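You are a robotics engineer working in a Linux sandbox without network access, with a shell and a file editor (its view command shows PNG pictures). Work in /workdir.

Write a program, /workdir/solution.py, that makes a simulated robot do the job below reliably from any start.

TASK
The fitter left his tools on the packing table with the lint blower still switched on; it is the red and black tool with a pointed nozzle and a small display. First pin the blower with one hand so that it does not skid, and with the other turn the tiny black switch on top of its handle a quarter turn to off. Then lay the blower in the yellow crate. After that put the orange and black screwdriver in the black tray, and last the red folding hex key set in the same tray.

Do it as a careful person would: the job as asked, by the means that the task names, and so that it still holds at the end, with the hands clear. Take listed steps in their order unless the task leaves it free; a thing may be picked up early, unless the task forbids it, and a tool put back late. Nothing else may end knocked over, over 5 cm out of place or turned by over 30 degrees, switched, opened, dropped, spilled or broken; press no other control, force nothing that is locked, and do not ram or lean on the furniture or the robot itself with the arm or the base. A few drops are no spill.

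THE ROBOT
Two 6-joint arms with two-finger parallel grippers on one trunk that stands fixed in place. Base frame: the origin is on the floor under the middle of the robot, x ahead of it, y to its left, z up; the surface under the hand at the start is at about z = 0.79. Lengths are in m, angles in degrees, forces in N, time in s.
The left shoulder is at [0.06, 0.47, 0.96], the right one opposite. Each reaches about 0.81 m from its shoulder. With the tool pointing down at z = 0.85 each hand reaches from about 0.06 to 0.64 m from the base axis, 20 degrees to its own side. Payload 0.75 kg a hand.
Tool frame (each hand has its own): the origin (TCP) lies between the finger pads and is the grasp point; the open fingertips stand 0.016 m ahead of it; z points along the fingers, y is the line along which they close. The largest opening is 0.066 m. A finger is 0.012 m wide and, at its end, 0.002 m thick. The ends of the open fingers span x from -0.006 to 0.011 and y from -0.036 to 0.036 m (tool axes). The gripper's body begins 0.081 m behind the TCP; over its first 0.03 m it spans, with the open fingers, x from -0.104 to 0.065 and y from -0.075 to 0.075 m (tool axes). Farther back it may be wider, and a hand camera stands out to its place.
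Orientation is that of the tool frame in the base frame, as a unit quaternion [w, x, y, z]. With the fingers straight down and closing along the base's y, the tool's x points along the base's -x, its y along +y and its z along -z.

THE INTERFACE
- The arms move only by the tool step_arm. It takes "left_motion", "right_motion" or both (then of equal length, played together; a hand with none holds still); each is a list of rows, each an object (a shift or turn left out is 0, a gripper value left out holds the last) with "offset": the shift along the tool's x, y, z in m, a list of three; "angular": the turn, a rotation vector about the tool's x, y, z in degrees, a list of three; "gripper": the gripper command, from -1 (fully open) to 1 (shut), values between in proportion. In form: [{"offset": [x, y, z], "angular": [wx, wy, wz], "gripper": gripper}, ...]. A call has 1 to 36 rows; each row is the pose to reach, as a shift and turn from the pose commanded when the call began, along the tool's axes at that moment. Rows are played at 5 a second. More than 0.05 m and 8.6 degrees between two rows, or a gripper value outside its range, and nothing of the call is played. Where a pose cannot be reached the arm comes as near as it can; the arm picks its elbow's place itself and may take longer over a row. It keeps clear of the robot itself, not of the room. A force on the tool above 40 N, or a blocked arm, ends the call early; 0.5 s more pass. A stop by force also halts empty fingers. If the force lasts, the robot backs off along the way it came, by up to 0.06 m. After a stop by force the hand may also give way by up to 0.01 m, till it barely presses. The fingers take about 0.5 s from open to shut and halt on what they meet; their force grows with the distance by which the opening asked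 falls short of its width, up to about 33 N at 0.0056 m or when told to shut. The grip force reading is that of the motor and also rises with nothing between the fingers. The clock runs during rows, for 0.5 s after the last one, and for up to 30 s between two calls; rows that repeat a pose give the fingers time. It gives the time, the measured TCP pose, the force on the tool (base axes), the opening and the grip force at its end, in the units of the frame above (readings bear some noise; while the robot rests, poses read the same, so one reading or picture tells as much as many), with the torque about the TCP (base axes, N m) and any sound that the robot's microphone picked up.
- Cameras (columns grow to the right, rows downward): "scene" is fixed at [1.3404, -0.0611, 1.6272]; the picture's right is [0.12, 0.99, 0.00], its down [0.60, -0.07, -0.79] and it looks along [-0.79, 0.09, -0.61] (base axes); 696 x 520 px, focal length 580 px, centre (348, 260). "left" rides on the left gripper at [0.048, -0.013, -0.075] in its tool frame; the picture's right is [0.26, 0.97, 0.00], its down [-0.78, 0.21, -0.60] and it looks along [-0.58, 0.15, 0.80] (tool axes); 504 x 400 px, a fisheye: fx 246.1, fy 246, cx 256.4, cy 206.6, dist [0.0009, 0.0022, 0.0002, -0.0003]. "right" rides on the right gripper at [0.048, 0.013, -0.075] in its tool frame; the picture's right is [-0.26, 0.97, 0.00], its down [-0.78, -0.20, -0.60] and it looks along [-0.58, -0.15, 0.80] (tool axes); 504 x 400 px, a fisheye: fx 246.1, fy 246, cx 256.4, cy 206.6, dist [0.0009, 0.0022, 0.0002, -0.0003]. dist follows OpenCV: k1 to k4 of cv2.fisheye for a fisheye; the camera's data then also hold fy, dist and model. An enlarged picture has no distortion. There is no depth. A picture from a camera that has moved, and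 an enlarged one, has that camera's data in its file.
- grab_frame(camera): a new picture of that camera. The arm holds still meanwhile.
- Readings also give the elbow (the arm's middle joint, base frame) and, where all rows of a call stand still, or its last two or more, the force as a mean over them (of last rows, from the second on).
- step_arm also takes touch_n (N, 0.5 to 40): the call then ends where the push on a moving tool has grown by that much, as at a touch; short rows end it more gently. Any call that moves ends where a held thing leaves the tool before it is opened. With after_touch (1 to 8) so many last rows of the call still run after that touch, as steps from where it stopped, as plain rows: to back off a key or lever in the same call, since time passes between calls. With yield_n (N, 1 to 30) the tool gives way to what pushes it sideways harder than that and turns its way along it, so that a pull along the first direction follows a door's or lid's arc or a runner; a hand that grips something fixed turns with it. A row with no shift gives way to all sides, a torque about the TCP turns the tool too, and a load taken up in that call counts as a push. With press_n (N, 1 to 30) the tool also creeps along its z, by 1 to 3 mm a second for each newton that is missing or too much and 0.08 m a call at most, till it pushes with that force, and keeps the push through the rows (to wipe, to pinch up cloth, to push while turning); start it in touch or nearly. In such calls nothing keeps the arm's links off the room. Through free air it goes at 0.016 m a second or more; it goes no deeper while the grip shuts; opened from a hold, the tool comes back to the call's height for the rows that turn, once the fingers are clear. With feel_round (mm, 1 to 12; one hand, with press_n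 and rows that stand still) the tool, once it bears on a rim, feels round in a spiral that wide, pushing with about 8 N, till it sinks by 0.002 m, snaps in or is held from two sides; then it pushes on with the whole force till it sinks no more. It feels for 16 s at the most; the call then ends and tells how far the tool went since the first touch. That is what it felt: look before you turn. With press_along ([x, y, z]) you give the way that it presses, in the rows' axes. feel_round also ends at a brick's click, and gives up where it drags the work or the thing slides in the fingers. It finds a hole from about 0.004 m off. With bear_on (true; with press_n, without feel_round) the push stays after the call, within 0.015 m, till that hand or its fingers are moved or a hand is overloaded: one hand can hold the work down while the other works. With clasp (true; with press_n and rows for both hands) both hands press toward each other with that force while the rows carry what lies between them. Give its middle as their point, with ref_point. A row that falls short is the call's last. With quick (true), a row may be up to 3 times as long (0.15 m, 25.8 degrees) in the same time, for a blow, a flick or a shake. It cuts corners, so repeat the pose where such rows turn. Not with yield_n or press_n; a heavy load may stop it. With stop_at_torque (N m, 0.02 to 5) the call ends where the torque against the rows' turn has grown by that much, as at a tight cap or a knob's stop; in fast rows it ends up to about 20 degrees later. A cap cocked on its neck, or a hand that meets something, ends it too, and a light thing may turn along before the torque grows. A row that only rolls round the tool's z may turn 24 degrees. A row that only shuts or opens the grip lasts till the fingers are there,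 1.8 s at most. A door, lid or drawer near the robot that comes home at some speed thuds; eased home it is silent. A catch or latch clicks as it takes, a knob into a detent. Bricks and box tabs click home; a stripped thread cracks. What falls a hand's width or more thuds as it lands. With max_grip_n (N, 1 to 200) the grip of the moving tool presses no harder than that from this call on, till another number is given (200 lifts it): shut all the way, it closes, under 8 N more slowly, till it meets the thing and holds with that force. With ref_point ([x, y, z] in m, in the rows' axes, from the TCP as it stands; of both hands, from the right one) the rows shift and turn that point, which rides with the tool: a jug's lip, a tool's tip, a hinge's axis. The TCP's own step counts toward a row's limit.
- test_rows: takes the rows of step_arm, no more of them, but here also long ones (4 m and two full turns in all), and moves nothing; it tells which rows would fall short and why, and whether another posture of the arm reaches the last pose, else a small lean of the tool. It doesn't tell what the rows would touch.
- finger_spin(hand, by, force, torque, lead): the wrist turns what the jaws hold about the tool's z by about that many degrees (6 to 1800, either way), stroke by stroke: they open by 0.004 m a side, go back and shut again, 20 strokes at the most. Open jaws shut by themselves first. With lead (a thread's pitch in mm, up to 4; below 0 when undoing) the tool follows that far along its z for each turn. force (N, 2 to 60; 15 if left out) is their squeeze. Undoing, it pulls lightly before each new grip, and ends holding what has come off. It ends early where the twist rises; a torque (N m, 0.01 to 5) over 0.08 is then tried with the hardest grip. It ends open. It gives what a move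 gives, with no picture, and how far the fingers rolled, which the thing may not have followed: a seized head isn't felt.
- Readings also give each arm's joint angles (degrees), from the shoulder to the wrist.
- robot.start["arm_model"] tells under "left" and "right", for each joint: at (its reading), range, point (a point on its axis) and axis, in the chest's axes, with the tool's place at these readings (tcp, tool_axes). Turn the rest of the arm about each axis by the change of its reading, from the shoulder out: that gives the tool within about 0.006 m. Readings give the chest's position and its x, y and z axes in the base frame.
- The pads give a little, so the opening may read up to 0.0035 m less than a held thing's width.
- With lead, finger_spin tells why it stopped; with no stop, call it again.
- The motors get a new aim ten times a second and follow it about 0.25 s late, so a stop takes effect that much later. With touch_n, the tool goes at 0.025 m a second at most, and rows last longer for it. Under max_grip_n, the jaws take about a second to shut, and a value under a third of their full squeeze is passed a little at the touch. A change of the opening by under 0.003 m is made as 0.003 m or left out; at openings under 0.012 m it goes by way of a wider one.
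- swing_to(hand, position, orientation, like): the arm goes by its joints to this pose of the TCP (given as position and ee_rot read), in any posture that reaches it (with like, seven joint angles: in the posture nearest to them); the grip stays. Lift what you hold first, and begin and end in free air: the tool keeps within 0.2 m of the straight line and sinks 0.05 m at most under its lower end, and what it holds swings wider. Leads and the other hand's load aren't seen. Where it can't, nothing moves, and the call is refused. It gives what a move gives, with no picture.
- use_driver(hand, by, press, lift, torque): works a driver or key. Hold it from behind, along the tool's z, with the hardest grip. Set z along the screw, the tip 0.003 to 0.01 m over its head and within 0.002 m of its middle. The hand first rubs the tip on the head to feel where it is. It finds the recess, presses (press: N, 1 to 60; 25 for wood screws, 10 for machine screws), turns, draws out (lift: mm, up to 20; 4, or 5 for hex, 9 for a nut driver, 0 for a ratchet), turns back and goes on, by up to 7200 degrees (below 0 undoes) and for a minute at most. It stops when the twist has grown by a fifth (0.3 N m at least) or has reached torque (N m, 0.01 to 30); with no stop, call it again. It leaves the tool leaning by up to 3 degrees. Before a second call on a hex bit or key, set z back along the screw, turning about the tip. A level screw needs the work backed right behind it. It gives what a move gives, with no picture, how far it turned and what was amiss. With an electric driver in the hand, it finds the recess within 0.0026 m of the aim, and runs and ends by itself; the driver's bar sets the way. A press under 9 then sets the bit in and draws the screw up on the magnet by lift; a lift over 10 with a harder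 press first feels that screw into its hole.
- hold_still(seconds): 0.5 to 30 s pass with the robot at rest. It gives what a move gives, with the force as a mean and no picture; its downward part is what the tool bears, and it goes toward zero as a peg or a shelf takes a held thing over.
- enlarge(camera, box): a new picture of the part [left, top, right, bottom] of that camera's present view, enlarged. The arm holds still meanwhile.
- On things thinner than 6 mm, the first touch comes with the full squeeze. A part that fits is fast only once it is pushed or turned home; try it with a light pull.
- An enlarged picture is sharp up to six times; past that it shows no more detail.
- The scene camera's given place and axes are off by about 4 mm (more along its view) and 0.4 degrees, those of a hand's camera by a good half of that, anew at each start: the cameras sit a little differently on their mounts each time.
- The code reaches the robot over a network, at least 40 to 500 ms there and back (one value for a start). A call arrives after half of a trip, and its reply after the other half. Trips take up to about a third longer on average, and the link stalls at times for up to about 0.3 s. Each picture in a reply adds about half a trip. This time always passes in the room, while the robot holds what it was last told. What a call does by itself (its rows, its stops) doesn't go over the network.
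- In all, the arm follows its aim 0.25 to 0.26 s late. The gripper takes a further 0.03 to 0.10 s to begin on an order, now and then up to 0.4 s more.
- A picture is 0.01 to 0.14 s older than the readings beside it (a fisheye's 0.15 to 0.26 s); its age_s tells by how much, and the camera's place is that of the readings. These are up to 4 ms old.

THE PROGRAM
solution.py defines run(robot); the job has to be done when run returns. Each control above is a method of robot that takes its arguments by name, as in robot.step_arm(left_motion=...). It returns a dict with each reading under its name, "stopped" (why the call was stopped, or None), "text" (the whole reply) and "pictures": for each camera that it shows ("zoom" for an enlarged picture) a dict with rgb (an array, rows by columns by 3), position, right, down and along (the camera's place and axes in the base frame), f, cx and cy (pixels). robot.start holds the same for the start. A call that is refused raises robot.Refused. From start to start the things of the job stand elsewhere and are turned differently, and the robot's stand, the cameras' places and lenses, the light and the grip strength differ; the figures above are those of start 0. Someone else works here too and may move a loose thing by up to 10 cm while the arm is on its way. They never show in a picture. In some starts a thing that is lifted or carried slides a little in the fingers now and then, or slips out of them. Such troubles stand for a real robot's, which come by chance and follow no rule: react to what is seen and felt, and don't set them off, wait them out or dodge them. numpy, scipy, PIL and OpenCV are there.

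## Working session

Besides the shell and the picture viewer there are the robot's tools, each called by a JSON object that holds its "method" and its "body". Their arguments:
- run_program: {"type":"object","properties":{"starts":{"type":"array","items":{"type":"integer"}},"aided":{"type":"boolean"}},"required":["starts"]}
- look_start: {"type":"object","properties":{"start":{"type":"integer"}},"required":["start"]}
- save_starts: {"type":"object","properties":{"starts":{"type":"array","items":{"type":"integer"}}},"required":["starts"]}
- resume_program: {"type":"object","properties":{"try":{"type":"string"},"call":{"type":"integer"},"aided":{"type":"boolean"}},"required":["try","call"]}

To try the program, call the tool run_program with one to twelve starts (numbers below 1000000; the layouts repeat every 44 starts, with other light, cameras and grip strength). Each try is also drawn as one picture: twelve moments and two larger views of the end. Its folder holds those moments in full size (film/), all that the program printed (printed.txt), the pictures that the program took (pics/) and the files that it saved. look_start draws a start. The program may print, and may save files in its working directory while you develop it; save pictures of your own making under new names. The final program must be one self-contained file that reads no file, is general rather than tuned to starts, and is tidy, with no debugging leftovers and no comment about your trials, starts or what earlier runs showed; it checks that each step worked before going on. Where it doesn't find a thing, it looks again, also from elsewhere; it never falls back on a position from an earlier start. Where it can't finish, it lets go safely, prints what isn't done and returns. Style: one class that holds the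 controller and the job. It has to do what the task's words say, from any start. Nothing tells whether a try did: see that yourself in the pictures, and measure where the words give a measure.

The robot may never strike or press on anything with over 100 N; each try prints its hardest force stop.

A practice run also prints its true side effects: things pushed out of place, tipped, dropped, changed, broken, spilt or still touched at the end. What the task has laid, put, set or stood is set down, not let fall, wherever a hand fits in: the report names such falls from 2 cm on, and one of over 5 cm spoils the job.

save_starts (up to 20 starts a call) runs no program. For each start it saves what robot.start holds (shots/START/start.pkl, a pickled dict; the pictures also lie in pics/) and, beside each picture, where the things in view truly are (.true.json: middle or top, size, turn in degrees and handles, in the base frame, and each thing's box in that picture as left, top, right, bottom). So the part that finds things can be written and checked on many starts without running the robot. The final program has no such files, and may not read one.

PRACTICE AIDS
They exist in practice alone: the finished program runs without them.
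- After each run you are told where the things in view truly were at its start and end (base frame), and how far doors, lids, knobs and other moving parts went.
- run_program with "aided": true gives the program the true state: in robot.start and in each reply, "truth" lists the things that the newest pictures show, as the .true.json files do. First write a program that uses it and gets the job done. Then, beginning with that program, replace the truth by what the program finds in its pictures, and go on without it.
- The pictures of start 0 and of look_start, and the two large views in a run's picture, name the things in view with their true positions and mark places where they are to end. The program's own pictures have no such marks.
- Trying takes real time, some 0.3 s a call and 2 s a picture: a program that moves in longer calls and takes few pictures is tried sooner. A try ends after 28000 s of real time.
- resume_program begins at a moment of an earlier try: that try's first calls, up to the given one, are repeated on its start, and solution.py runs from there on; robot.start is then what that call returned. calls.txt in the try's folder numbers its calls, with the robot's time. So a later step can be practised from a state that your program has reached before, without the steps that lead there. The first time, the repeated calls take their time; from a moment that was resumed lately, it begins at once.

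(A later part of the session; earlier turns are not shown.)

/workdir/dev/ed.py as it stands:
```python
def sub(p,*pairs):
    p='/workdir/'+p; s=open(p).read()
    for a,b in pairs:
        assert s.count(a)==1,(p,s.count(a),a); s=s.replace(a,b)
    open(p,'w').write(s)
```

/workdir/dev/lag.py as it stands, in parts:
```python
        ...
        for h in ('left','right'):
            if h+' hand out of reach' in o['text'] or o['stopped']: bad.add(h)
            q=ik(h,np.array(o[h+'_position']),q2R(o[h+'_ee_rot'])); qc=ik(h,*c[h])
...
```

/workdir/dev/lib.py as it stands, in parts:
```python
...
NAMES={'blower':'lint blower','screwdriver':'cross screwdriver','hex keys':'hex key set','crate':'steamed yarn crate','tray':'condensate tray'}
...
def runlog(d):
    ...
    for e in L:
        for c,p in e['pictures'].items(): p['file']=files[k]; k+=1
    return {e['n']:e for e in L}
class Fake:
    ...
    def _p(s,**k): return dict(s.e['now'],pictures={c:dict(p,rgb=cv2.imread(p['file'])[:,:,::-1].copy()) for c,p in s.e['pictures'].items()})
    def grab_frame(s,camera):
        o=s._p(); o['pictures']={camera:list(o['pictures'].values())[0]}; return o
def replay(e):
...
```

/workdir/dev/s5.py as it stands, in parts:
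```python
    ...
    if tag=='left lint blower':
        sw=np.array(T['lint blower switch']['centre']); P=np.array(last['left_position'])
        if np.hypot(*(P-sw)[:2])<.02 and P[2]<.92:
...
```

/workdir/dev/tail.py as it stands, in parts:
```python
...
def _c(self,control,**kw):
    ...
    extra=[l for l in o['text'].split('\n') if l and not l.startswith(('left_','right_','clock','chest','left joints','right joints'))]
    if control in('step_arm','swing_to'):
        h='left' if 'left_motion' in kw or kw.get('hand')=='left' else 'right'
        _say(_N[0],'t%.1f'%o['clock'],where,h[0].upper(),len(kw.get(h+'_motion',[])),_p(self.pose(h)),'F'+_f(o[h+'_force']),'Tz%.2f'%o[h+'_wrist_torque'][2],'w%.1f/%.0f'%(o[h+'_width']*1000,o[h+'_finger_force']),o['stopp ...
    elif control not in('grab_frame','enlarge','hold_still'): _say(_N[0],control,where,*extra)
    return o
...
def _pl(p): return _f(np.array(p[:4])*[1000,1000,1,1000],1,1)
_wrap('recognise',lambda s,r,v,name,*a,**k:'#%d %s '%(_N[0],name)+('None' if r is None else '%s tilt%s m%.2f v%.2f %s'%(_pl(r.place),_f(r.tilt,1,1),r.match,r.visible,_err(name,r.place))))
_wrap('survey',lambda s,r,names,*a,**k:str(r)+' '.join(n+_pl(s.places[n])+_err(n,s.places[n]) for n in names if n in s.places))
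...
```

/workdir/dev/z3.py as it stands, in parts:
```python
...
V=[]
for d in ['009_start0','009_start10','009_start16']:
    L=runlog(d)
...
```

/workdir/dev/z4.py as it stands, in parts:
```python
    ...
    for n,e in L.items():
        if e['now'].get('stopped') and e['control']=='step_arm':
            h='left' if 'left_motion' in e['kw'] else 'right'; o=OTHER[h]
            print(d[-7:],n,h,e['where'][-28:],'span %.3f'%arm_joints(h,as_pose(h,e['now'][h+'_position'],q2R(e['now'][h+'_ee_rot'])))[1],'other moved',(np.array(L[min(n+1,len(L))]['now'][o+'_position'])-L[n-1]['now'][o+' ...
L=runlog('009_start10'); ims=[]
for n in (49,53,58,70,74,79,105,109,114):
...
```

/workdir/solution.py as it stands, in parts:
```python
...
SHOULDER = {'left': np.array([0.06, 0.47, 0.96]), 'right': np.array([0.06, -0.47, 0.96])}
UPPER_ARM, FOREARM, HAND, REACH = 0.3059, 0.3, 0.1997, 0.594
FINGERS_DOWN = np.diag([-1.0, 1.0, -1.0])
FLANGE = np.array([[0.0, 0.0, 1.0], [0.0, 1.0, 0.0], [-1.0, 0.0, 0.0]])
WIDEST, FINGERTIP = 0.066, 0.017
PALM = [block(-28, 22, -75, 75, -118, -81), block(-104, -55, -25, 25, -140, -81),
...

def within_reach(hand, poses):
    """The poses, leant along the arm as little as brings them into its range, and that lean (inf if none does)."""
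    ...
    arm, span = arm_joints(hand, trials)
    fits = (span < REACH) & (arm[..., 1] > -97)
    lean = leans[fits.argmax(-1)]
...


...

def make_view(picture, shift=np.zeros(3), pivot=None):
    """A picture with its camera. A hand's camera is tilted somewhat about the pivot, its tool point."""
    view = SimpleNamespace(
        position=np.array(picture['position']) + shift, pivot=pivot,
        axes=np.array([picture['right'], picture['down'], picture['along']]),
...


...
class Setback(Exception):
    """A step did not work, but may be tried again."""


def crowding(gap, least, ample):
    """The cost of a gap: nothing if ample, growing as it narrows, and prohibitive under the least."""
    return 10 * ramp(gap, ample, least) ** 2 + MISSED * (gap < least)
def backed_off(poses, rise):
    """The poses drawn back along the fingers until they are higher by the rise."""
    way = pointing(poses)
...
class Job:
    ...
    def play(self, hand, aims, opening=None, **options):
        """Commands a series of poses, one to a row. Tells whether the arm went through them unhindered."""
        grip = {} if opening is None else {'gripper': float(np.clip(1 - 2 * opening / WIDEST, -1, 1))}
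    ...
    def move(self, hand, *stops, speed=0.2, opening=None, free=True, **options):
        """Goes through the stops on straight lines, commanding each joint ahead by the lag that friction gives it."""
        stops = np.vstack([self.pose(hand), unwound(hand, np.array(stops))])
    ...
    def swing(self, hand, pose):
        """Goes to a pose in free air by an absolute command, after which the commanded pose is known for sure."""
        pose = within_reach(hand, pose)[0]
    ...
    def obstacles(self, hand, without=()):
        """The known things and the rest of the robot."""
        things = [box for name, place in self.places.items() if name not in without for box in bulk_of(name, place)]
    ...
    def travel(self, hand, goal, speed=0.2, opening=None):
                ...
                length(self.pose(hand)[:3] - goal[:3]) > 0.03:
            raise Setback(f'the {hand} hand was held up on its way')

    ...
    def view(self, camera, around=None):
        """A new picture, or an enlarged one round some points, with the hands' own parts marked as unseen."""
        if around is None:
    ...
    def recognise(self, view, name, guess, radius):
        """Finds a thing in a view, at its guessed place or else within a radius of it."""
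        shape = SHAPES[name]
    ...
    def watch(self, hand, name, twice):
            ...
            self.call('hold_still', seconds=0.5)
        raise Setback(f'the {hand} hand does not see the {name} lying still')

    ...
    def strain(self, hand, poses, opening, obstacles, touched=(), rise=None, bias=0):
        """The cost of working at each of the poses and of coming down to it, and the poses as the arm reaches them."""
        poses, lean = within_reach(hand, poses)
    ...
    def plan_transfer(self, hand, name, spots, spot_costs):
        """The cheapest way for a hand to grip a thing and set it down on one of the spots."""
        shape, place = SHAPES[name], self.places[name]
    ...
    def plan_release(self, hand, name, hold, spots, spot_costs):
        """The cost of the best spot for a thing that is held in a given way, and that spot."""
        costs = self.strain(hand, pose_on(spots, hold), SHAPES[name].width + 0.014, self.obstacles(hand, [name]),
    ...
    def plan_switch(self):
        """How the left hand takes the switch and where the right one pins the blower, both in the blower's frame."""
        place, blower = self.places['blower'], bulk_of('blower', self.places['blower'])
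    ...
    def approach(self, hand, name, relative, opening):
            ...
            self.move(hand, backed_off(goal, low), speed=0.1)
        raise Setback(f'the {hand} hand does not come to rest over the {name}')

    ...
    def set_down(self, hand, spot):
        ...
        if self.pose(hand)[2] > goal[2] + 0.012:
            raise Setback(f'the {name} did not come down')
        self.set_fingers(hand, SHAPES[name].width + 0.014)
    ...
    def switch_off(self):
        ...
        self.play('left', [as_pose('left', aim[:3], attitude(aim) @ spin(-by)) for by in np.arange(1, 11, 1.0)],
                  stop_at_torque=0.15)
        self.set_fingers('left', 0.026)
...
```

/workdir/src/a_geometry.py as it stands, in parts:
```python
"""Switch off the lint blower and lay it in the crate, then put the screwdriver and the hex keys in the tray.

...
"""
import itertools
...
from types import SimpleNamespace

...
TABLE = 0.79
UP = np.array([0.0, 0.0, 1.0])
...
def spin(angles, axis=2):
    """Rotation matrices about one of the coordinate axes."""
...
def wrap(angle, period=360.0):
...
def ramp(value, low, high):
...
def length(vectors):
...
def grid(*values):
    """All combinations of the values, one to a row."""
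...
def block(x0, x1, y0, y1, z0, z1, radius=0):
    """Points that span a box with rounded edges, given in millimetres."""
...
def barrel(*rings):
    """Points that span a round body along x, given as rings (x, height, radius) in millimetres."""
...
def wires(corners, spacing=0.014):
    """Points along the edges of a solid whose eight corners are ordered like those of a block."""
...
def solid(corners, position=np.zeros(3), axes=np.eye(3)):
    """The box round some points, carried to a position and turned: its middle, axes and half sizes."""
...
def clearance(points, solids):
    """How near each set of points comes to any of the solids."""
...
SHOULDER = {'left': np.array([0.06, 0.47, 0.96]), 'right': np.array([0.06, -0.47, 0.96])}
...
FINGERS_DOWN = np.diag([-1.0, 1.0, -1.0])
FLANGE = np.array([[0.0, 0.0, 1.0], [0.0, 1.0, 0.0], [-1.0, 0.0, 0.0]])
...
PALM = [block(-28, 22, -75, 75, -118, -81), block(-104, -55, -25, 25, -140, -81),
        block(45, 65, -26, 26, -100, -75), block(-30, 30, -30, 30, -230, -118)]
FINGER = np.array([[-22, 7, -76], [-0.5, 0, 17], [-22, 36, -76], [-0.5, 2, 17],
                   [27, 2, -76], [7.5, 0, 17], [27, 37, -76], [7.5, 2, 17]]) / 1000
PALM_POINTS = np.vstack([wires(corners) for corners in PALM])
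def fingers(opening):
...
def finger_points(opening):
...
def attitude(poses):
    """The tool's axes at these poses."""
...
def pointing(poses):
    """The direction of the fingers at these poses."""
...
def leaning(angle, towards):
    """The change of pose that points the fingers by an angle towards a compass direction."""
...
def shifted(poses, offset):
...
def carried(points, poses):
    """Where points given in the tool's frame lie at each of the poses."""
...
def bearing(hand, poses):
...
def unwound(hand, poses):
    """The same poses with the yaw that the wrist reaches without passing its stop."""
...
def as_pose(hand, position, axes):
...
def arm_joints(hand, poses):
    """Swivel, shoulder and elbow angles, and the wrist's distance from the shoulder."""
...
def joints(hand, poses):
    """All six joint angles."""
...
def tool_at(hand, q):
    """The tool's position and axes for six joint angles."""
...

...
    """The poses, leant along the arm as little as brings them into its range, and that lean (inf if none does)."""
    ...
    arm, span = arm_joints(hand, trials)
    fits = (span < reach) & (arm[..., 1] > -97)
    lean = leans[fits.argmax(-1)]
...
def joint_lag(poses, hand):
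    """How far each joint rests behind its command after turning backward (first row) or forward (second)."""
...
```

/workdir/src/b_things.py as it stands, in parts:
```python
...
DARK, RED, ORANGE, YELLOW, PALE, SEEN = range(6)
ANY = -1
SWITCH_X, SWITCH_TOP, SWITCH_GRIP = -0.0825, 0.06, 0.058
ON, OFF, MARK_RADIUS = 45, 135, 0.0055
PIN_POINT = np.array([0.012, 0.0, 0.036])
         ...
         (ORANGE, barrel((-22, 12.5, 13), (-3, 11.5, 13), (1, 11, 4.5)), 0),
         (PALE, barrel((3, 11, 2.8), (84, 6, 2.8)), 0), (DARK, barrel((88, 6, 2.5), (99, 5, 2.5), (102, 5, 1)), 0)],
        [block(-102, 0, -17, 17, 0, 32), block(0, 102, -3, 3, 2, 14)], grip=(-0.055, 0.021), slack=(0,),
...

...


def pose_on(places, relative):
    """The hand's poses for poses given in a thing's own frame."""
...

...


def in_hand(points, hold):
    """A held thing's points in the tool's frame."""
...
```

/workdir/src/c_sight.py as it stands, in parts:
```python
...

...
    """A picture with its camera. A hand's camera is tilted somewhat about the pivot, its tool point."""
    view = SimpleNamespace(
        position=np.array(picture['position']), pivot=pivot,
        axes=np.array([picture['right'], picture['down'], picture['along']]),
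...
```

View /workdir/dev/m.png

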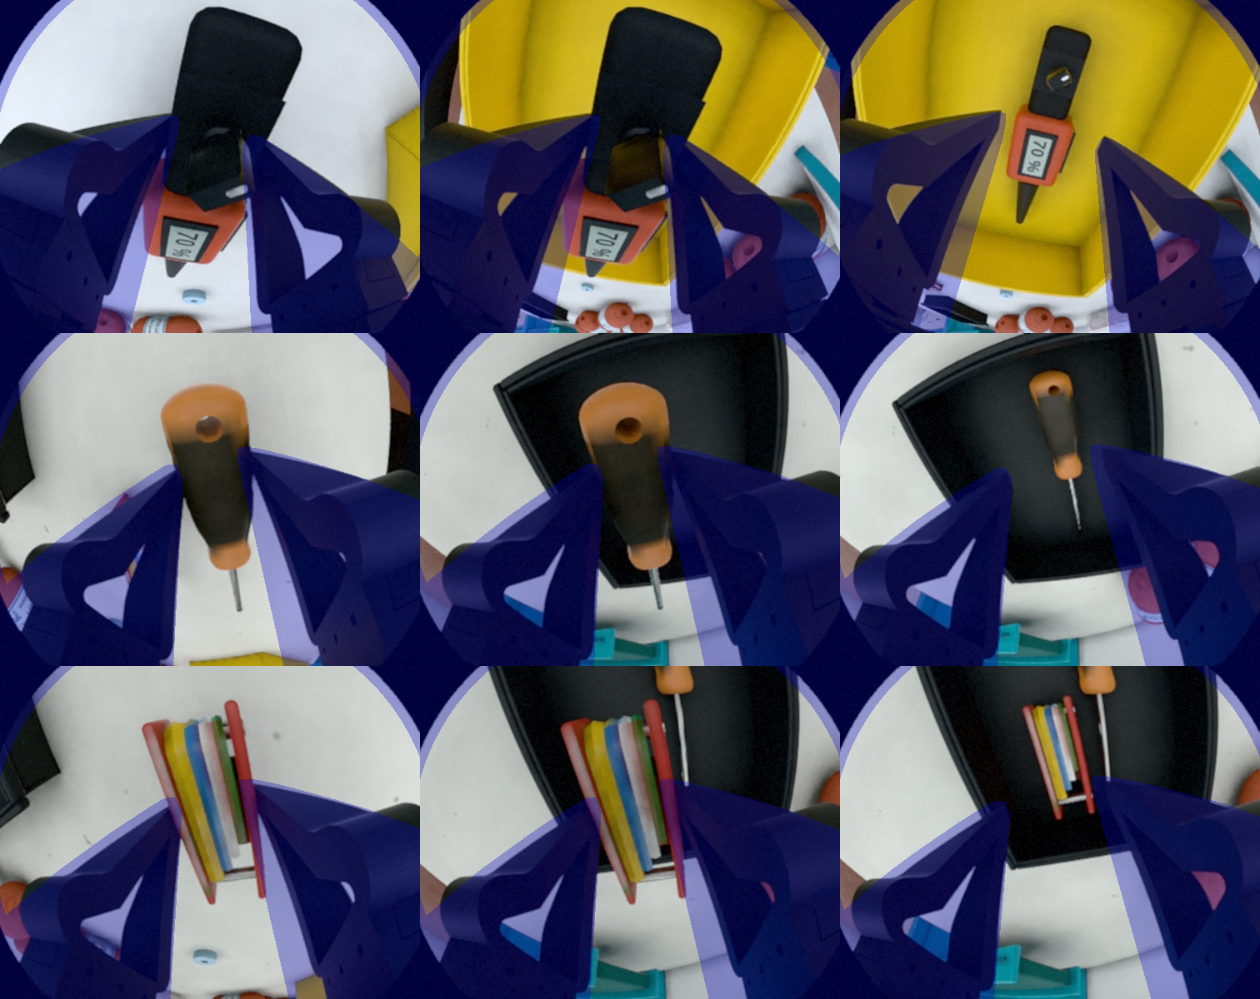

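```bash
cd /workdir && cp src/d_job.py dev/d_job_v1.txt && cat > src/d_job.py <<'E'
# ---------------------------------------------------------------- the robot and its job

OTHER = {'left': 'right', 'right': 'left'}
REST = {'left': np.array([0.15, 0.24, 1.08, 0, 0, -69]), 'right': np.array([0.15, -0.24, 1.08, 0, 0, 69])}
STOWAGE = {'blower': 'crate', 'screwdriver': 'tray', 'hex keys': 'tray'}
WORK_AREA = (0.15, -0.85), (0.82, 0.85)
LOOKOUTS = grid((0.32, 0.6), (-0.6, -0.3, 0, 0.3, 0.6))
TABLE_TOP = solid(block(-500, 1500, -1500, 1500, 0, 1000 * TABLE))
PEDESTALS = [solid(block(-70, 70, -70, 70, -200, 60), shoulder) for shoulder in SHOULDER.values()]
ROW_TIME = 0.2
MISSED = 1e3


class Setback(Exception):
    """A step did not work, but may be tried again."""


def crowding(gap, least, ample):
    """The cost of a gap: nothing if ample, growing as it narrows, and prohibitive under the least."""
    return 10 * ramp(gap, ample, least) ** 2 + MISSED * (gap < least)


def backed_off(poses, rise):
    """The poses drawn back along the fingers until they are higher by the rise."""
    way = pointing(poses)
    return shifted(poses, way * rise / np.minimum(way[..., 2:], -0.6))


def moved(before, after, distance, angle):
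    return length(before[:2] - after[:2]) > distance or abs(wrap(before[2] - after[2])) > angle


def nearest_hand(place):
    return min(OTHER, key=lambda hand: length(place[:2] - SHOULDER[hand][:2]))


def lookout(hand, place, roll):
    """A pose well above the table from which a hand points at a place."""
    heading, distance = bearing(hand, place), length(place[:2] - SHOULDER[hand][:2])
    radius = np.clip(distance, 0.27, 0.48)
    pose = np.r_[SHOULDER[hand][:2] + radius * spin(heading)[:2, 0], TABLE + 0.2, 0, 0, heading + roll]
    return pose + leaning(np.degrees(np.arctan2(distance - radius, 0.2)), heading)


class Job:
    def __init__(self, robot):
        self.robot = robot
        self.now = robot.start
        self.aim = {hand: self.pose(hand) for hand in OTHER}
        self.extra_lag = {hand: np.zeros((2, 6)) for hand in OTHER}
        self.reach = EASY_REACH
        self.load = {hand: None for hand in OTHER}
        self.places = {}
        self.doubts = set(SHAPES)
        self.switched_off = False
        self.stowed = set()

    # ------------------------------------------------------------ moving

    def call(self, control, **arguments):
        reply = getattr(self.robot, control)(**arguments)
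        if 'left_position' in reply:
            self.now = reply
        return reply

    def pose(self, hand):
        w, x, y, z = self.now[hand + '_ee_rot']
        return as_pose(hand, self.now[hand + '_position'], Rotation.from_quat([x, y, z, w]).as_matrix())

    def opening(self, hand):
        return self.now[hand + '_width']

    def reached(self, hand, poses):
        return within_reach(hand, poses, self.reach)[0]

    def play(self, hand, aims, opening=None, **options):
        """Commands a series of poses, one to a row. Tells whether the arm went through them unhindered."""
        grip = {} if opening is None else {'gripper': float(np.clip(1 - 2 * opening / WIDEST, -1, 1))}
        self.check_load(hand)
        for first in range(0, len(aims), 36):
            part, axes = np.array(aims[first:first + 36]), attitude(self.aim[hand])
            offsets = (part[:, :3] - self.aim[hand][:3]) @ axes
            turns = Rotation.from_matrix(axes.T @ attitude(part)).as_rotvec(degrees=True)
            rows = [{'offset': a.tolist(), 'angular': b.tolist(), **grip} for a, b in zip(offsets, turns)]
            reply = self.call('step_arm', **{hand + '_motion': rows}, **options)
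            hindered = reply['stopped'] or 'out of reach' in reply['text']
            self.aim[hand] = self.pose(hand) if hindered else part[-1]
            self.check_load(hand)
            if hindered:
                return False
        return True

    def move(self, hand, *stops, speed=0.2, opening=None, free=True):
        """Goes through the stops on straight lines, commanding each joint ahead by the lag that friction gives it."""
        stops = np.vstack([self.pose(hand), unwound(hand, np.array(stops))])
        steps = np.diff(stops, axis=0)
        rows = np.maximum(length(steps[:, :3]) / (speed * ROW_TIME), length(steps[:, 3:]) / min(7, 100 * speed))
        marks = np.r_[0, np.cumsum(rows + 1e-6)]
        pace = np.r_[0.5, np.ones(int(marks[-1])), 0.5, 0.2]
        times = np.r_[0, np.cumsum(pace)] * marks[-1] / pace.sum()
        path = np.stack([np.interp(times, marks, column) for column in stops.T], 1)
        path[1:] = self.reached(hand, path[1:])
        wanted = joints(hand, path)
        commands, anchor, way = [joints(hand, self.aim[hand])], wanted[0], np.zeros(6)
        lag = commands[0] - wanted[0]
        for pose, before, angles in zip(path[1:], wanted, wanted[1:]):
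            turning = np.abs(angles - anchor) > 0.04
            way, anchor = np.where(turning, np.sign(angles - anchor), way), np.where(turning, angles, anchor)
            backward, forward = joint_lag(pose, hand) + self.extra_lag[hand]
            old, lag = lag, np.where(way > 0, forward, np.where(way < 0, backward, lag))
            if len(commands) == 1 and np.abs(lag - old).max() > 0.8:
                commands.append(before + lag)
            commands.append(angles + lag)
        aims = [self.aim[hand]]
        for before, angles in zip(commands, commands[1:]):
            position, axes = tool_at(hand, angles)
            swing = Rotation.from_matrix(axes.T @ attitude(aims[-1])).magnitude()
            count = int(max(length(position - aims[-1][:3]) / 0.046, np.degrees(swing) / 8)) + 1
            aims += [as_pose(hand, *tool_at(hand, q)) for q in np.linspace(before, angles, count + 1)[1:]]
        done = self.play(hand, aims[1:] + aims[-1:], opening)
        if done and free:
            miss = wanted[-1] - joints(hand, self.pose(hand))
            self.extra_lag[hand] = np.clip(self.extra_lag[hand] + 0.7 * np.array([way < 0, way > 0]) * miss, -1, 1)
        return done

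    def ease(self, hand):
        """Deals with a stop. A stretched arm's friction reads as a great force, so the arms stay more bent then."""
        reach = min(self.reach, arm_joints(hand, self.pose(hand))[1]) - 0.015
        if reach < 0.51:
            raise Setback(f'the {hand} hand was held up')
        self.reach = reach

    def go(self, hand, goal, **options):
        """A straight move through free air."""
        while not self.move(hand, goal, **options):
            self.ease(hand)

    def rise(self, hand, height, **options):
        self.go(hand, shifted(self.pose(hand), height * UP), **options)

    def settle(self, hand, goal, tolerance, speed, opening=None):
        """Moves until the hand reads within the tolerance of a goal close to a thing."""
        for _ in range(4):
            if not self.move(hand, goal, speed=speed, opening=opening):
                self.ease(hand)
                break
            miss = length((goal[:3] - self.pose(hand)[:3]) * [1, 1, 0.6])
            if not tolerance < miss < 0.01:
                break
        if length((goal[:3] - self.pose(hand)[:3]) * [1, 1, 0.6]) > tolerance + 0.003:
            raise Setback(f'the {hand} hand did not get down to its place')

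    def set_fingers(self, hand, opening):
        self.play(hand, [self.aim[hand]] * 2, opening)

    def swing(self, hand, pose):
        """Goes to a pose in free air by an absolute command, after which the commanded pose is known for sure."""
        pose = self.reached(hand, pose)
        x, y, z, w = Rotation.from_matrix(attitude(pose)).as_quat().tolist()
        try:
            reply = self.call('swing_to', hand=hand, position=pose[:3].tolist(), orientation=[w, x, y, z])
            self.aim[hand] = self.pose(hand) if reply['stopped'] else pose
        except self.robot.Refused:
            self.move(hand, pose)

    def things(self, *without):
        return [box for name, place in self.places.items() if name not in without for box in bulk_of(name, place)]

    def obstacles(self, hand, *without):
        """The known things and the rest of the robot."""
        return self.things(*without) + PEDESTALS + bulk_of_hand(self.pose(OTHER[hand]), self.opening(OTHER[hand]))

    def arch(self, hand, goal, opening):
        """The lowest arch to a pose that keeps the hand and its load clear of everything."""
        load = self.load[hand]
        points = np.vstack([PALM_POINTS, finger_points(opening)]
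                           + ([in_hand(SHAPES[load.name].points, load.hold)] if load else []))
        start, goal = self.pose(hand), unwound(hand, goal)
        path = np.linspace(start, goal, 4 + int(length((goal - start) * [30, 30, 0, 0.05, 0.05, 0.05])))
        lifts = np.arange(0, 0.2, 0.015)
        cloud = carried(points, self.reached(hand, path[:, None] + np.outer(lifts, np.eye(6)[2])))
        gaps = np.minimum(clearance(cloud, self.obstacles(hand, load and load.name)),
                          cloud[..., 2].min(-1) - TABLE - 0.008)
        heights = path[:, 2] + lifts[np.argmax(np.minimum(gaps, 0.028) - 0.01 * lifts, 1)]
        raised = np.where(heights > path[:, 2], heights, 0)
        heights = np.max([heights, np.r_[raised[1:], 0], np.r_[0, raised[:-1]]], 0)
        path[:, 2] = np.minimum(np.maximum.accumulate(heights), np.maximum.accumulate(heights[::-1])[::-1])
        return *path, goal

    def travel(self, hand, goal, speed=0.2, opening=None):
        widest = max(self.opening(hand), opening or 0)
        while not self.move(hand, *self.arch(hand, goal, widest), speed=speed, opening=opening):
            self.ease(hand)
        if length(self.pose(hand)[:3] - goal[:3]) > 0.03:
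            raise Setback(f'the {hand} hand did not arrive')

    def withdraw(self, hand):
        """Lifts an empty hand straight up, clear of the things on the table."""
        if self.pose(hand)[2] < TABLE + 0.12:
            if self.opening(hand) > EMPTY and self.now[hand + '_finger_force'] > 5:
                self.set_fingers(hand, self.opening(hand) + 0.012)
            self.rise(hand, TABLE + 0.17 - self.pose(hand)[2], speed=0.1, free=False)
            self.swing(hand, self.pose(hand))

    def park(self, hand):
        if length(self.pose(hand)[:3] - REST[hand][:3]) > 0.05:
            self.withdraw(hand)
            self.travel(hand, REST[hand], speed=0.23, opening=WIDEST)

    # ------------------------------------------------------------ looking

    def view(self, camera, around=None):
        """A new picture, or an enlarged one round some points, with the hands' own parts marked as unseen."""
        if around is None:
            picture = self.call('grab_frame', camera=camera)['pictures'][camera]
        else:
            whole, points = around
            pixels, size = project(whole, points), np.array(whole.maps.shape[1::-1])
            half = np.minimum(size / 2, np.maximum((pixels.max(0) - pixels.min(0)) / size, 1 / 6).max() * size / 2)
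            middle = np.clip((pixels.max(0) + pixels.min(0)) / 2, half, size - half)
            box = [int(round(value)) for value in np.r_[middle - half, middle + half]]
            picture = self.call('enlarge', camera=camera, box=box)['pictures']['zoom']
        view = make_view(picture, self.pose(camera)[:3] if camera in OTHER else None)
        for hand in OTHER:
            for corners in fingers(self.opening(hand) + 0.002) + ([] if hand == camera else PALM):
                hide(view, carried(wires(corners), self.pose(hand)), 5)
        return view

    def holder_at(self, place):
        """The bin that a place lies in or over, if any."""
        for holder in BINS:
            if holder in self.places:
                offset = (place[:2] - self.places[holder][:2]) @ spin(self.places[holder][2])[:2, :2]
                if (np.abs(offset) < SHAPES[holder].inside + 0.01).all():
                    return holder
        return None

    def looks(self, name, place):
        """A thing's shape as it shows against the table or the bin at a place."""
        holder = None if name in BINS else self.holder_at(place)
        return against(SHAPES[name], SHAPES[holder].parts[0][0] if holder else PALE)

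    def recognise(self, view, name, guess, radius):
        """Finds a thing in a view, at its guessed place or else within a radius of it."""
        fits = [fit(view, self.looks(name, guess), guess)]
        if fits[0].match < 0.85 or fits[0].visible < 0.15:
            places = search(view, self.looks(name, guess), guess[:2] - radius, guess[:2] + radius)
            others = (fit(view, self.looks(name, place), place) for place in places)
            fits += [other for other in others if other.visible > 0.25]
        return max((f for f in fits if f.match > 0.6 and f.visible > 0.15),
                   key=lambda f: f.match + 0.2 * f.visible, default=None)

    def survey(self, names):
        """Looks for things anywhere on the table with the scene camera, and gives the names of those it finds."""
        whole, seen = self.view('scene'), []
        for name in names:
            places = search(whole, against(SHAPES[name], PALE), *WORK_AREA)
            fits = sorted((fit(whole, self.looks(name, place), place) for place in places),
                          key=lambda f: -f.match - 0.2 * f.visible)
            for found in fits[:3]:
                if name not in BINS:
                    close = self.view('scene', (whole, posed(1.5 * SHAPES[name].points, found.place)))
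                    rivals = [f.place for f in fits if length(f.place[:2] - found.place[:2]) < 0.12]
                    found = max((fit(close, self.looks(name, place), place) for place in rivals), key=lambda f: f.match)
                if found.match > 0.5 and found.visible > 0.3:
                    self.places[name] = found.place * [1, 1, 1, 0]
                    seen.append(name)
                    break
        return seen

    def watch(self, hand, name, twice=False):
        """Looks at a thing with a hand's camera until it is seen lying still, and notes it and its neighbours."""
        before, load, unseen = None if twice else self.places[name], self.load[hand], 0
        while unseen < 2:
            view = self.view(hand)
            for corners in SHAPES[load.name].bulk if load else ():
                hide(view, carried(in_hand(wires(corners), load.hold), self.pose(hand)), 6)
            found = self.recognise(view, name, self.places[name], 0.13)
            if found is not None:
                self.places[name] = found.place
                if before is not None and not moved(before, found.place, *((0.0015, 1.5) if twice else (0.03, 8))):
                    self.doubts.discard(name)
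                    self.note_neighbours(view, name, load and load.name)
                    return found
                before, twice = found.place, True
            unseen += 1 if found is None else 0.2
            self.call('hold_still', seconds=0.5)
        self.doubts.add(name)
        raise Setback(f'the {hand} hand does not see the {name} lying still')

    def note_neighbours(self, view, name, held):
        for other, place in self.places.items():
            if other not in (name, held) and length(place[:2] - self.places[name][:2]) < 0.1 + extent(SHAPES[other])[0]:
                found = self.recognise(view, other, place, 0.1)
                if found is not None and found.match > 0.75 and found.visible > 0.5:
                    self.places[other] = found.place

    def look_at(self, hand, name, place, roll=0):
        """Tells whether a hand, from well above, sees a thing near a place."""
        self.park(OTHER[hand])
        self.travel(hand, lookout(hand, place, roll), opening=WIDEST)
        found = self.recognise(self.view(hand), name, place, 0.18)
        if found is not None:
            self.places[name] = found.place
            self.watch(hand, name)
        return found is not None

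    def locate(self, hand, name):
        """Makes sure of a thing's place: looks where it was last, then with the scene camera, then everywhere."""
        if name not in self.doubts:
            return
        if name in self.places and any(self.look_at(hand, name, self.places[name], roll) for roll in (0, 70)):
            return
        self.park(hand)
        if self.survey([name]) and self.look_at(nearest_hand(self.places[name]), name, self.places[name], -70):
            return
        for x, y in sorted(LOOKOUTS, key=lambda point: point[1]):
            if self.look_at(nearest_hand(np.array([x, y])), name, np.array([x, y, 0, 0])):
                return
        raise Setback(f'the {name} is nowhere to be seen')

    def read_switch(self, hand, blower):
        """The switch's mark, as a hand sees it on the blower that it has just found, or None if it is unclear."""
        around = self.view(hand), posed(block(-95, -70, -12, 12, 50, 60), blower.place)
        mark = find_mark(self.view(hand, around), blower.place, blower.tilt)
        return mark if mark.contrast > 0.25 and ON - 20 <= mark.angle <= OFF + 20 else None

    def review_hold(self, hand):
        """Looks at how a thing really sits in the fingers, for it may have slid or sagged."""
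        load, view, pose = self.load[hand], self.view(hand), self.pose(hand)
        self.check_load(hand)
        level = shifted(load.hold, TABLE * UP)
        back = attitude(level) @ attitude(pose).T
        view.position, view.axes = level[:3] + back @ (view.position - pose[:3]), view.axes @ back.T
        view.pivot = level[:3]
        fits = [fit(view, self.looks(load.name, pose), np.array([slide, 0, 0, 0])) for slide in (0, -0.015, 0.015)]
        found = max(fits, key=lambda f: f.match)
        if found.match > 0.7 and found.visible > 0.2:
            load.hold = hold_on(found.place, level - np.r_[0, 0, 0, found.tilt, 0])
        return found

    # ------------------------------------------------------------ planning

    def strain(self, hand, poses, opening, obstacles, touched=(), rise=None, bias=0):
        """The cost of working at each of the poses and of coming down to it, and the poses as the arm reaches them."""
        poses, lean = within_reach(hand, poses, self.reach)
        above = backed_off(poses, 0.09) if rise is None else shifted(poses, rise * UP)
        above, lean_above = within_reach(hand, above, self.reach)
        cost = bias + (lean / 5) ** 2 + MISSED * ((lean > 26) | np.isinf(lean_above))
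        for stage in (poses, above):
            angles = joints(hand, stage)
            twist = np.maximum(np.abs(angles[:, 5]), np.abs(wrap(stage[:, 5] - bearing(hand, stage))))
            cost = cost + MISSED * ((np.abs(angles[:, 3]) > 80) | (angles[:, 4] < 15) | (angles[:, 4] > 120))
            cost = cost + 2 * ramp(twist, 100, 165) + MISSED * (twist > 165)
            cost = cost + 2 * ramp(arm_joints(hand, stage)[1], 0.53, FULL_REACH) ** 2
        best = np.argsort(cost)[:min(400, (cost < MISSED).sum())]
        gaps = np.zeros(len(poses))
        if len(best):
            gaps[best] = np.min([np.minimum(
                clearance(carried(PALM_POINTS, stage), obstacles + list(touched) + [TABLE_TOP]) - 0.005,
                clearance(carried(finger_points(opening), stage), obstacles))
                for stage in (poses[best], (2 * poses[best] + above[best]) / 3)], 0)
        return cost + crowding(gaps, 0.002, 0.025), poses

    def plan_transfer(self, hand, name, spots, spot_costs):
        """The cheapest way for a hand to grip a thing and set it down on one of the spots."""
        shape, place = SHAPES[name], self.places[name]
        along, flip, pitch, askew = grid(shape.slack, (0, 180), np.arange(-30, 61, 7.5), (0, -12, 12, -24, 24)).T
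        grips = leaning(pitch, flip + askew) + np.outer(flip + askew, np.eye(6)[5])
        grips[:, 0], grips[:, 2] = shape.grip[0] + along, shape.grip[1]
        best = SimpleNamespace(cost=MISSED)
        for play, risk in ((0.024, 0), (0.013, 8)):
            opening, tried = shape.width + play, set()
            costs, poses = self.strain(hand, pose_on(place, grips), opening, self.obstacles(hand, name),
                                       bulk_of(name, place))
            costs += risk + (pitch / 20) ** 2 + (askew * 0.0024 / play) ** 2 + (along / 0.015) ** 2
            for k in np.argsort(costs):
                if costs[k] >= best.cost or len(tried) > 14:
                    break
                if (flip[k], pitch[k]) not in tried:
                    tried.add((flip[k], pitch[k]))
                    cost = costs[k] + self.plan_release(hand, name, hold_on(place, poses[k]), spots, spot_costs)[0]
                    if cost < best.cost:
                        best = SimpleNamespace(cost=cost, grip=grips[k], opening=opening)
        return best

    def plan_release(self, hand, name, hold, spots, spot_costs):
        """The cost of the best spot for a thing that is held in a given way, and that spot."""
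        if not len(spots):
            return MISSED, None
        costs = self.strain(hand, pose_on(spots, hold), SHAPES[name].width + LEEWAY, self.obstacles(hand, name),
                            rise=0.09, bias=spot_costs)[0]
        return costs.min(), spots[costs.argmin()]

    def spots_in(self, name, holder):
        """Places on the floor of a bin for a thing, leaving room for what is still to come, and their costs."""
        shape, inside = SHAPES[name], SHAPES[holder].inside
        x, y, yaw = grid(np.linspace(-0.6, 0.6, 13) * inside[0], np.linspace(-0.6, 0.6, 13) * inside[1],
                         np.arange(0, 360, 15)).T
        local = np.c_[x, y, yaw, np.full(len(x), FLOOR)]
        gaps = (inside - np.abs(posed(np.vstack(shape.bulk), local)[..., :2])).min((1, 2))
        local, gaps = local[gaps > 0.008], gaps[gaps > 0.008]
        place = self.places[holder]
        spots = np.c_[place[:2] + local[:, :2] @ spin(place[2])[:2, :2].T, local[:, 2:] + place[2:]]
        gaps = np.minimum(gaps, clearance(posed(shape.points, spots), self.things(name, holder)) + 0.004)
        costs = crowding(gaps, 0.008, 0.25 * inside[0])
        for other in set(STOWAGE) - self.stowed - {name}:
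            if STOWAGE[other] == holder:
                berths = grid((-0.45 * inside[0], 0.45 * inside[0]), (-0.2 * inside[1], 0.2 * inside[1]), [0], [FLOOR])
                room = np.max([clearance(posed(shape.points, local), bulk_of(other, berth)) for berth in berths], 0)
                costs += 20 * ramp(room, 0.025, -0.015) ** 2
        return spots[costs < MISSED], costs[costs < MISSED]

    def spots_near(self, name):
        """Free places on the table where a thing can be worked on from straight above, and their costs."""
        shape, place, hand = SHAPES[name], self.places[name], nearest_hand(self.places[STOWAGE[name]])
        spots = grid(np.arange(0.3, 0.52, 0.02), np.arange(-0.4, 0.3, 0.02), np.arange(0, 360, 15), [place[3]])
        key = posed(np.array([[SWITCH_X if name == 'blower' else shape.grip[0], 0, 0]]), spots)[:, 0]
        radius = length(key[:, :2] - SHOULDER[hand][:2])
        ends = posed(np.vstack(shape.bulk), spots)[..., 0]
        usable = (radius < 0.56) & (radius > 0.3) & (ends.min(1) > 0.25) & (ends.max(1) < 0.56)
        if name == 'blower':
            usable &= (np.abs(wrap(spots[:, 2] + 90)) < 50) & (length(spots[:, :2] - SHOULDER['right'][:2]) < 0.68)
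        spots, radius = spots[usable], radius[usable]
        costs = (crowding(clearance(posed(shape.points, spots), self.things(name)), 0.02, 0.06)
                 + 4 * ramp(radius, 0.49, 0.56) + 10 * length(spots[:, :2] - place[:2])
                 + np.abs(wrap(spots[:, 2] - place[2])) / 60)
        return spots[costs < MISSED], costs[costs < MISSED]

    def plan_switch(self):
        """How the left hand takes the switch and where the right one pins the blower, both in the blower's frame."""
        place = self.places['blower']
        blower, obstacles = bulk_of('blower', place), self.things('blower') + PEDESTALS
        lean, towards, roll = grid((30, 40, 50, 60), np.arange(90, 271, 15), np.arange(0, 360, 22.5)).T
        pins = leaning(lean, towards) + np.outer(towards + roll, np.eye(6)[5])
        pins[:, :3] = PIN_POINT - FINGERTIP * pointing(pins)
        best = SimpleNamespace(cost=MISSED)
        for yaw in (ON, ON + 180):
            sweep = np.array([[SWITCH_X, 0, SWITCH_GRIP, 0, 0, yaw + by] for by in np.linspace(-5, 105, 8)])
            costs, poses = self.strain('left', pose_on(place, sweep), 0.03, obstacles, blower)
            costs += (length(poses[:, 3:5]) / 4) ** 2
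            twist = unwound('left', poses)[:, 5]
            if twist[-1] > twist[0] and costs.max() < best.cost:
                swept = [box for pose in poses for box in bulk_of_hand(pose, 0.03)]
                pin_costs, _ = self.strain('right', pose_on(place, pins), 0, obstacles + swept, blower)
                pin_costs += ((lean - 30) / 20) ** 2 + ((towards - 180) / 60) ** 2
                if costs.max() + pin_costs.min() < best.cost:
                    best = SimpleNamespace(cost=costs.max() + pin_costs.min(), pin=pins[pin_costs.argmin()],
                                           grip=np.array([SWITCH_X, 0, SWITCH_GRIP, 0, 0, yaw]))
        return best

    def arrange(self, name, planner, bearable):
        """A plan for working on a thing, which is first brought to a better place if it lies awkwardly."""
        plan = planner()
        if plan.cost > bearable:
            spots = self.spots_near(name)
            moves = {hand: self.plan_transfer(hand, name, *spots) for hand in OTHER}
            hand = min(moves, key=lambda key: moves[key].cost)
            if moves[hand].cost < min(MISSED, 2 * plan.cost):
                self.pick(hand, name, moves[hand])
                self.put_aside(hand)
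                plan = planner()
        if plan.cost >= MISSED:
            self.reach = FULL_REACH
            self.doubts.add(name)
            raise Setback(f'there is no way to get at the {name}')
        return plan

    # ------------------------------------------------------------ handling

    def approach(self, hand, name, relative, opening, leeway=0.025):
        """Brings a hand just over a pose on a thing, guided by its camera. Gives that pose and the thing as seen."""
        planned = self.places[name]
        goal = self.reached(hand, pose_on(planned, relative))
        low = max(extent(SHAPES[name])[1] + 0.03 - relative[2], 0.03)
        self.travel(hand, backed_off(goal, low + 0.06), opening=opening)
        for attempt in range(5):
            found = self.watch(hand, name, twice=attempt > 0)
            if moved(planned, found.place, leeway, 500 * leeway):
                raise Setback(f'the {name} is somewhere else now')
            before, goal = goal, pose_on(found.place, relative)
            goal[3:5] += np.clip(found.tilt, -5, 5)
            goal = self.reached(hand, goal)
            if attempt > 0 and length(goal[:2] - before[:2]) < 0.006:
                return goal, found
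            self.go(hand, backed_off(goal, low), speed=0.1)
        raise Setback(f'the {hand} hand does not come to rest over the {name}')

    def pick(self, hand, name, plan):
        self.park(OTHER[hand])
        goal, found = self.approach(hand, name, plan.grip, plan.opening)
        tips = carried(finger_points(plan.opening), goal)[:, 2].min() - TABLE - found.place[3]
        goal[2] += max(0.004 - tips, 0)
        self.doubts.add(name)
        self.settle(hand, goal, 0.003, speed=0.05)
        hold = hold_on(found.place, self.pose(hand))
        self.set_fingers(hand, 0)
        if abs(self.opening(hand) - SHAPES[name].width) > 0.007:
            self.set_fingers(hand, plan.opening)
            raise Setback(f'the fingers did not close on the {name} as they should')
        self.load[hand] = SimpleNamespace(name=name, hold=hold)
        self.rise(hand, 0.035, speed=0.06)
        self.review_hold(hand)

    def check_load(self, hand):
        """Notices when a held thing has slipped out, and takes it to lie beneath the hand."""
        load = self.load[hand]
        if load and self.opening(hand) < EMPTY:
            self.load[hand], self.places[load.name] = None, place_under(self.pose(hand), load.hold)
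            raise Setback(f'the {load.name} slipped out of the {hand} hand')

    def carry(self, hand, spots, height):
        """Takes the held thing to a height over the best of the spots, and gives that spot."""
        load = self.load[hand]
        cost, spot = self.plan_release(hand, load.name, load.hold, *spots)
        if cost >= MISSED:
            self.reach = FULL_REACH
            raise Setback(f'the {hand} hand reaches no free spot for the {load.name}')
        self.travel(hand, shifted(pose_on(spot, load.hold), height * UP), speed=0.13)
        return spot

    def set_down(self, hand, spot):
        """Lowers the held thing onto a spot, lets go, and looks how it has come to lie."""
        name, goal = self.load[hand].name, pose_on(spot, self.load[hand].hold)
        self.go(hand, shifted(goal, 0.022 * UP), speed=0.07)
        self.move(hand, shifted(goal, -0.004 * UP), speed=0.03, free=False)
        if self.pose(hand)[2] > goal[2] + 0.018:
            raise Setback(f'the {name} did not come down')
        self.load[hand], self.places[name] = None, spot
        self.set_fingers(hand, self.opening(hand) + LEEWAY)
        self.rise(hand, 0.11, speed=0.08)
        self.set_fingers(hand, WIDEST)
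        return self.watch(hand, name)

    def put_aside(self, hand):
        self.set_down(hand, self.carry(hand, self.spots_near(self.load[hand].name), 0.035))

    def let_go(self, hand):
        """Lowers the held thing where it is until it rests on something, and opens the fingers."""
        pose = self.pose(hand)
        self.move(hand, np.r_[pose[:2], TABLE + self.load[hand].hold[2], pose[3:]], speed=0.025, free=False)
        self.load[hand] = None
        self.set_fingers(hand, self.opening(hand) + LEEWAY)

    def pin(self, relative):
        """Presses the shut fingers of the right hand on the blower's body, where they stay. Gives its place."""
        goal, found = self.approach('right', 'blower', relative, WIDEST)
        self.set_fingers('right', 0)
        self.settle('right', shifted(goal, 0.012 * UP), 0.003, speed=0.06)
        self.move('right', shifted(goal, 0.002 * UP), speed=0.03, free=False)
        down = (-UP @ attitude(self.aim['right'])).tolist()
        self.play('right', [self.aim['right']] * 10, press_n=10, press_along=down, bear_on=True)
        self.check_pin(found.place)
        return found.place

    def check_pin(self, place):
        found = self.recognise(self.view('right'), 'blower', place, 0.1)
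        place = place if found is None else found.place
        tip = carried(FINGERTIP * UP[None], self.pose('right'))[0] - posed(np.zeros((1, 3)), place)[0]
        if (np.abs(tip @ spin(place[2]) - PIN_POINT) > [0.03, 0.022, 0.016]).any():
            self.doubts.add('blower')
            raise Setback('the blower is not pinned')
        return tip @ spin(place[2]) - PIN_POINT

    def turn_switch(self, goal, angle):
        """Takes the switch with the left hand and turns it by an angle, then gently on against its stop."""
        self.settle('left', goal, 0.002, speed=0.04, opening=0.026)
        self.set_fingers('left', 0)
        if not EMPTY < self.opening('left') < 0.018:
            raise Setback('the fingers did not close on the switch')
        clicked = False
        for angles, options in ((np.linspace(0, angle, 19), {}), (np.arange(11.0), {'stop_at_torque': 0.15})):
            position, axes = self.aim['left'][:3], attitude(self.aim['left'])
            self.play('left', [as_pose('left', position, axes @ spin(-by)) for by in angles[1:]], **options)
            clicked = clicked or 'click' in self.now['text']
        self.set_fingers('left', 0.026)
        self.rise('left', 0.035, speed=0.06)
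        self.set_fingers('left', WIDEST)
        return clicked

    # ------------------------------------------------------------ the job

    def switch_off(self):
        self.locate('left', 'crate')
        self.locate('right', 'blower')
        plan = self.arrange('blower', self.plan_switch, 16)
        self.park('left')
        pinned = self.pin(plan.pin)
        goal, blower = self.approach('left', 'blower', plan.grip, WIDEST, leeway=0.045)
        mark = self.read_switch('left', blower)
        if mark is None or mark.angle < OFF - 12:
            self.check_pin(pinned)
            turned = mark.angle - ON if mark and mark.angle > ON + 12 else 0
            offset = spin(blower.place[2])[:2, :2] @ mark.offset / 2 if mark else np.zeros(2)
            clicked = self.turn_switch(goal + np.r_[offset, 0, 0, 0, turned], OFF - ON - turned)
            mark = self.read_switch('left', self.watch('left', 'blower'))
            if not (mark.angle > OFF - 12 if mark else clicked):
                raise Setback('the switch did not go to off')
        self.switched_off = True

    def stow(self, name, holder):
        hand = nearest_hand(self.places[holder]) if holder in self.places else 'right'
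        self.locate(hand, holder)
        self.locate(hand, name)
        hand = nearest_hand(self.places[holder])
        self.pick(hand, name, self.arrange(name, lambda: self.plan_transfer(hand, name, *self.spots_in(name, holder)), 30))
        spot = None
        for _ in range(5):
            place, hold = self.places[holder], self.load[hand].hold
            spot = self.carry(hand, self.spots_in(name, holder), SHAPES[holder].height + 0.03)
            self.review_hold(hand)
            self.watch(hand, holder)
            if not moved(place, self.places[holder], 0.005, 2) and length(hold[:3] - self.load[hand].hold[:3]) < 0.005:
                break
        found = self.set_down(hand, spot)
        if self.holder_at(found.place) != holder or abs(found.place[3] - spot[3]) > 0.018:
            raise Setback(f'the {name} does not lie on the floor of the {holder}')
        mark = self.read_switch(hand, found) if name == 'blower' else None
        if mark and mark.angle < OFF - 25:
            self.switched_off = False
            raise Setback('the switch is on again')
        self.stowed.add(name)

    def undone(self):
        """The steps that are still to do, in their order."""
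        steps = [] if self.switched_off else [('switch off the blower', self.switch_off)]
        return steps + [(f'put the {name} in the {holder}', partial(self.stow, name, holder))
                        for name, holder in STOWAGE.items() if name not in self.stowed]

    def recover(self):
        """Empties the hands and lifts them clear. The left one gives way first when both are at the blower."""
        for hand in OTHER:
            if self.load[hand]:
                self.put_aside(hand)
        both = all(length(self.pose(hand)[:3] - REST[hand][:3]) > 0.05 for hand in OTHER)
        for hand in OTHER:
            (self.park if both else self.withdraw)(hand)

    def finish(self):
        for hand in OTHER:
            try:
                if self.load[hand]:
                    self.let_go(hand)
                self.park(hand)
            except (Setback, self.robot.Refused) as setback:
                print(f'While clearing away: {setback}.')
        steps = [text for text, _ in self.undone()]
        print(f'Not done: {", ".join(steps)}.' if steps else 'Done.')

    def run(self):
        for hand in OTHER:
            self.swing(hand, REST[hand])
        self.survey(SHAPES)
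        setbacks = Counter()
        while self.undone() and max(setbacks.values(), default=0) < 6 and sum(setbacks.values()) < 24:
            try:
                self.recover()
                self.undone()[0][1]()
            except (Setback, self.robot.Refused) as setback:
                print(f'Trying again: {setback}.')
                setbacks[str(setback)] += 1
        self.finish()


def run(robot):
    Job(robot).run()
E
cd dev; python - <<'E'
from ed import *
sub('src/a_geometry.py',("import itertools\nfrom types","import itertools\nfrom collections import Counter\nfrom functools import partial\nfrom types"),
("UPPER_ARM, FOREARM, HAND, REACH = 0.3059, 0.3, 0.1997, 0.594","UPPER_ARM, FOREARM, HAND = 0.3059, 0.3, 0.1997\nEASY_REACH, FULL_REACH = 0.572, 0.594"),
("WIDEST, FINGERTIP = 0.066, 0.017","WIDEST, EMPTY, LEEWAY, FINGERTIP = 0.066, 0.004, 0.01, 0.017"),
("def within_reach(hand, poses):","def within_reach(hand, poses, reach):"),("span < REACH","span < reach"),
("[-22, 2, -76]","[-22, 7, -76]"))
sub('src/b_things.py',("""         (DARK, barrel((88, 6, 2.5)""","""         (PALE, barrel((3, 11, 2.8), (84, 6, 2.8)), 0), (DARK, barrel((88, 6, 2.5)"""),
("def pose_on(places, relative):",'''def against(shape, background):
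    """A shape whose parts in the colour of the background count for nothing."""
    parts = [(ANY if colour == background else colour, points, layer) for colour, points, layer in shape.parts]
    return SimpleNamespace(**{**vars(shape), 'parts': parts})


def pose_on(places, relative):'''),
("def in_hand(points, hold):",'''def place_under(pose, hold):
    """The place on the table straight beneath a held thing."""
    axes = attitude(pose) @ attitude(hold).T
    return np.r_[(pose[:3] - axes @ hold[:3])[:2], np.degrees(np.arctan2(axes[1, 0], axes[0, 0])), 0]


def in_hand(points, hold):'''))
sub('src/c_sight.py',("def make_view(picture, shift=np.zeros(3), pivot=None):","def make_view(picture, pivot=None):"),("np.array(picture['position']) + shift","np.array(picture['position'])"))
E
cat > z5.py <<'E'
from lib import *
for d,ns in (('009_start10',(49,53,58,70,74,79,105,109,114)),):
  for d in ('009_start10','009_start16','009_start0'):
    L=runlog(d)
    for n,e in L.items():
        if e['control']!='grab_frame': continue
        if e['load'] and (e['where']=='stow' or L[n+1]['where'].endswith('set_down/move')):
            j,v=replay(e); h=list(e['load'])[0]; name,hold=e['load'][h]; f=j.review_hold(h); t=e['truth'][NAMES[name]]
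            print(d[-4:],n,name[:5],'m%.2f v%.2f'%(f.match,f.visible),'dhold',(j.load[h].hold-hold)[[0,2,4]]*[1000,1000,1],'true tilt',t['tilt'],end='')
            if 'watch' in e['where']:
                for c in SHAPES[name].bulk: hide(v,carried(in_hand(wires(c),j.load[h].hold),j.pose(h)),6)
                b=STOWAGE[name]; f=j.recognise(v,b,j.places[b],.13); print(' bin m%.2f v%.2f'%(f.match,f.visible),(f.place-L[n+1]['places'][b])*[1000,1000,1,1000],end='')
            print()
        elif e['where']=='stow':
            j,v=replay(e); name=[k for k in STOWAGE if j.holder_at(j.places[k])][-1]; f=j.recognise(v,name,j.places[name],.13); g=fit(v,j.looks(name,f.place),f.place+[0,0,180,0])
            print(d[-4:],n,name[:5],'placed m%.2f v%.2f'%(f.match,f.visible),(f.place-j.places[name])*[1000,1000,1,1000])
E
python z5.py
```

```text
rt10 49 blowe m0.94 v0.74 dhold [-2.174 -1.366 -5.866] true tilt 8
rt10 53 blowe m0.92 v0.76 dhold [-2.85  -1.149 -6.17 ] true tilt 7 bin m0.94 v0.28 [-0.136  0.849  0.097  0.055]Traceback (most recent call last):
  File "/workdir/dev/z5.py", line 15, in <module>
    j,v=replay(e); name=[k for k in STOWAGE if j.holder_at(j.places[k])][-1]; f=j.recognise(v,name,j.places[name],.13); g=fit(v,j.looks(name,f.place),f.place+[0,0,180,0])
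                                                                                                                                             ^^^^^^^
AttributeError: 'NoneType' object has no attribute 'place'
```

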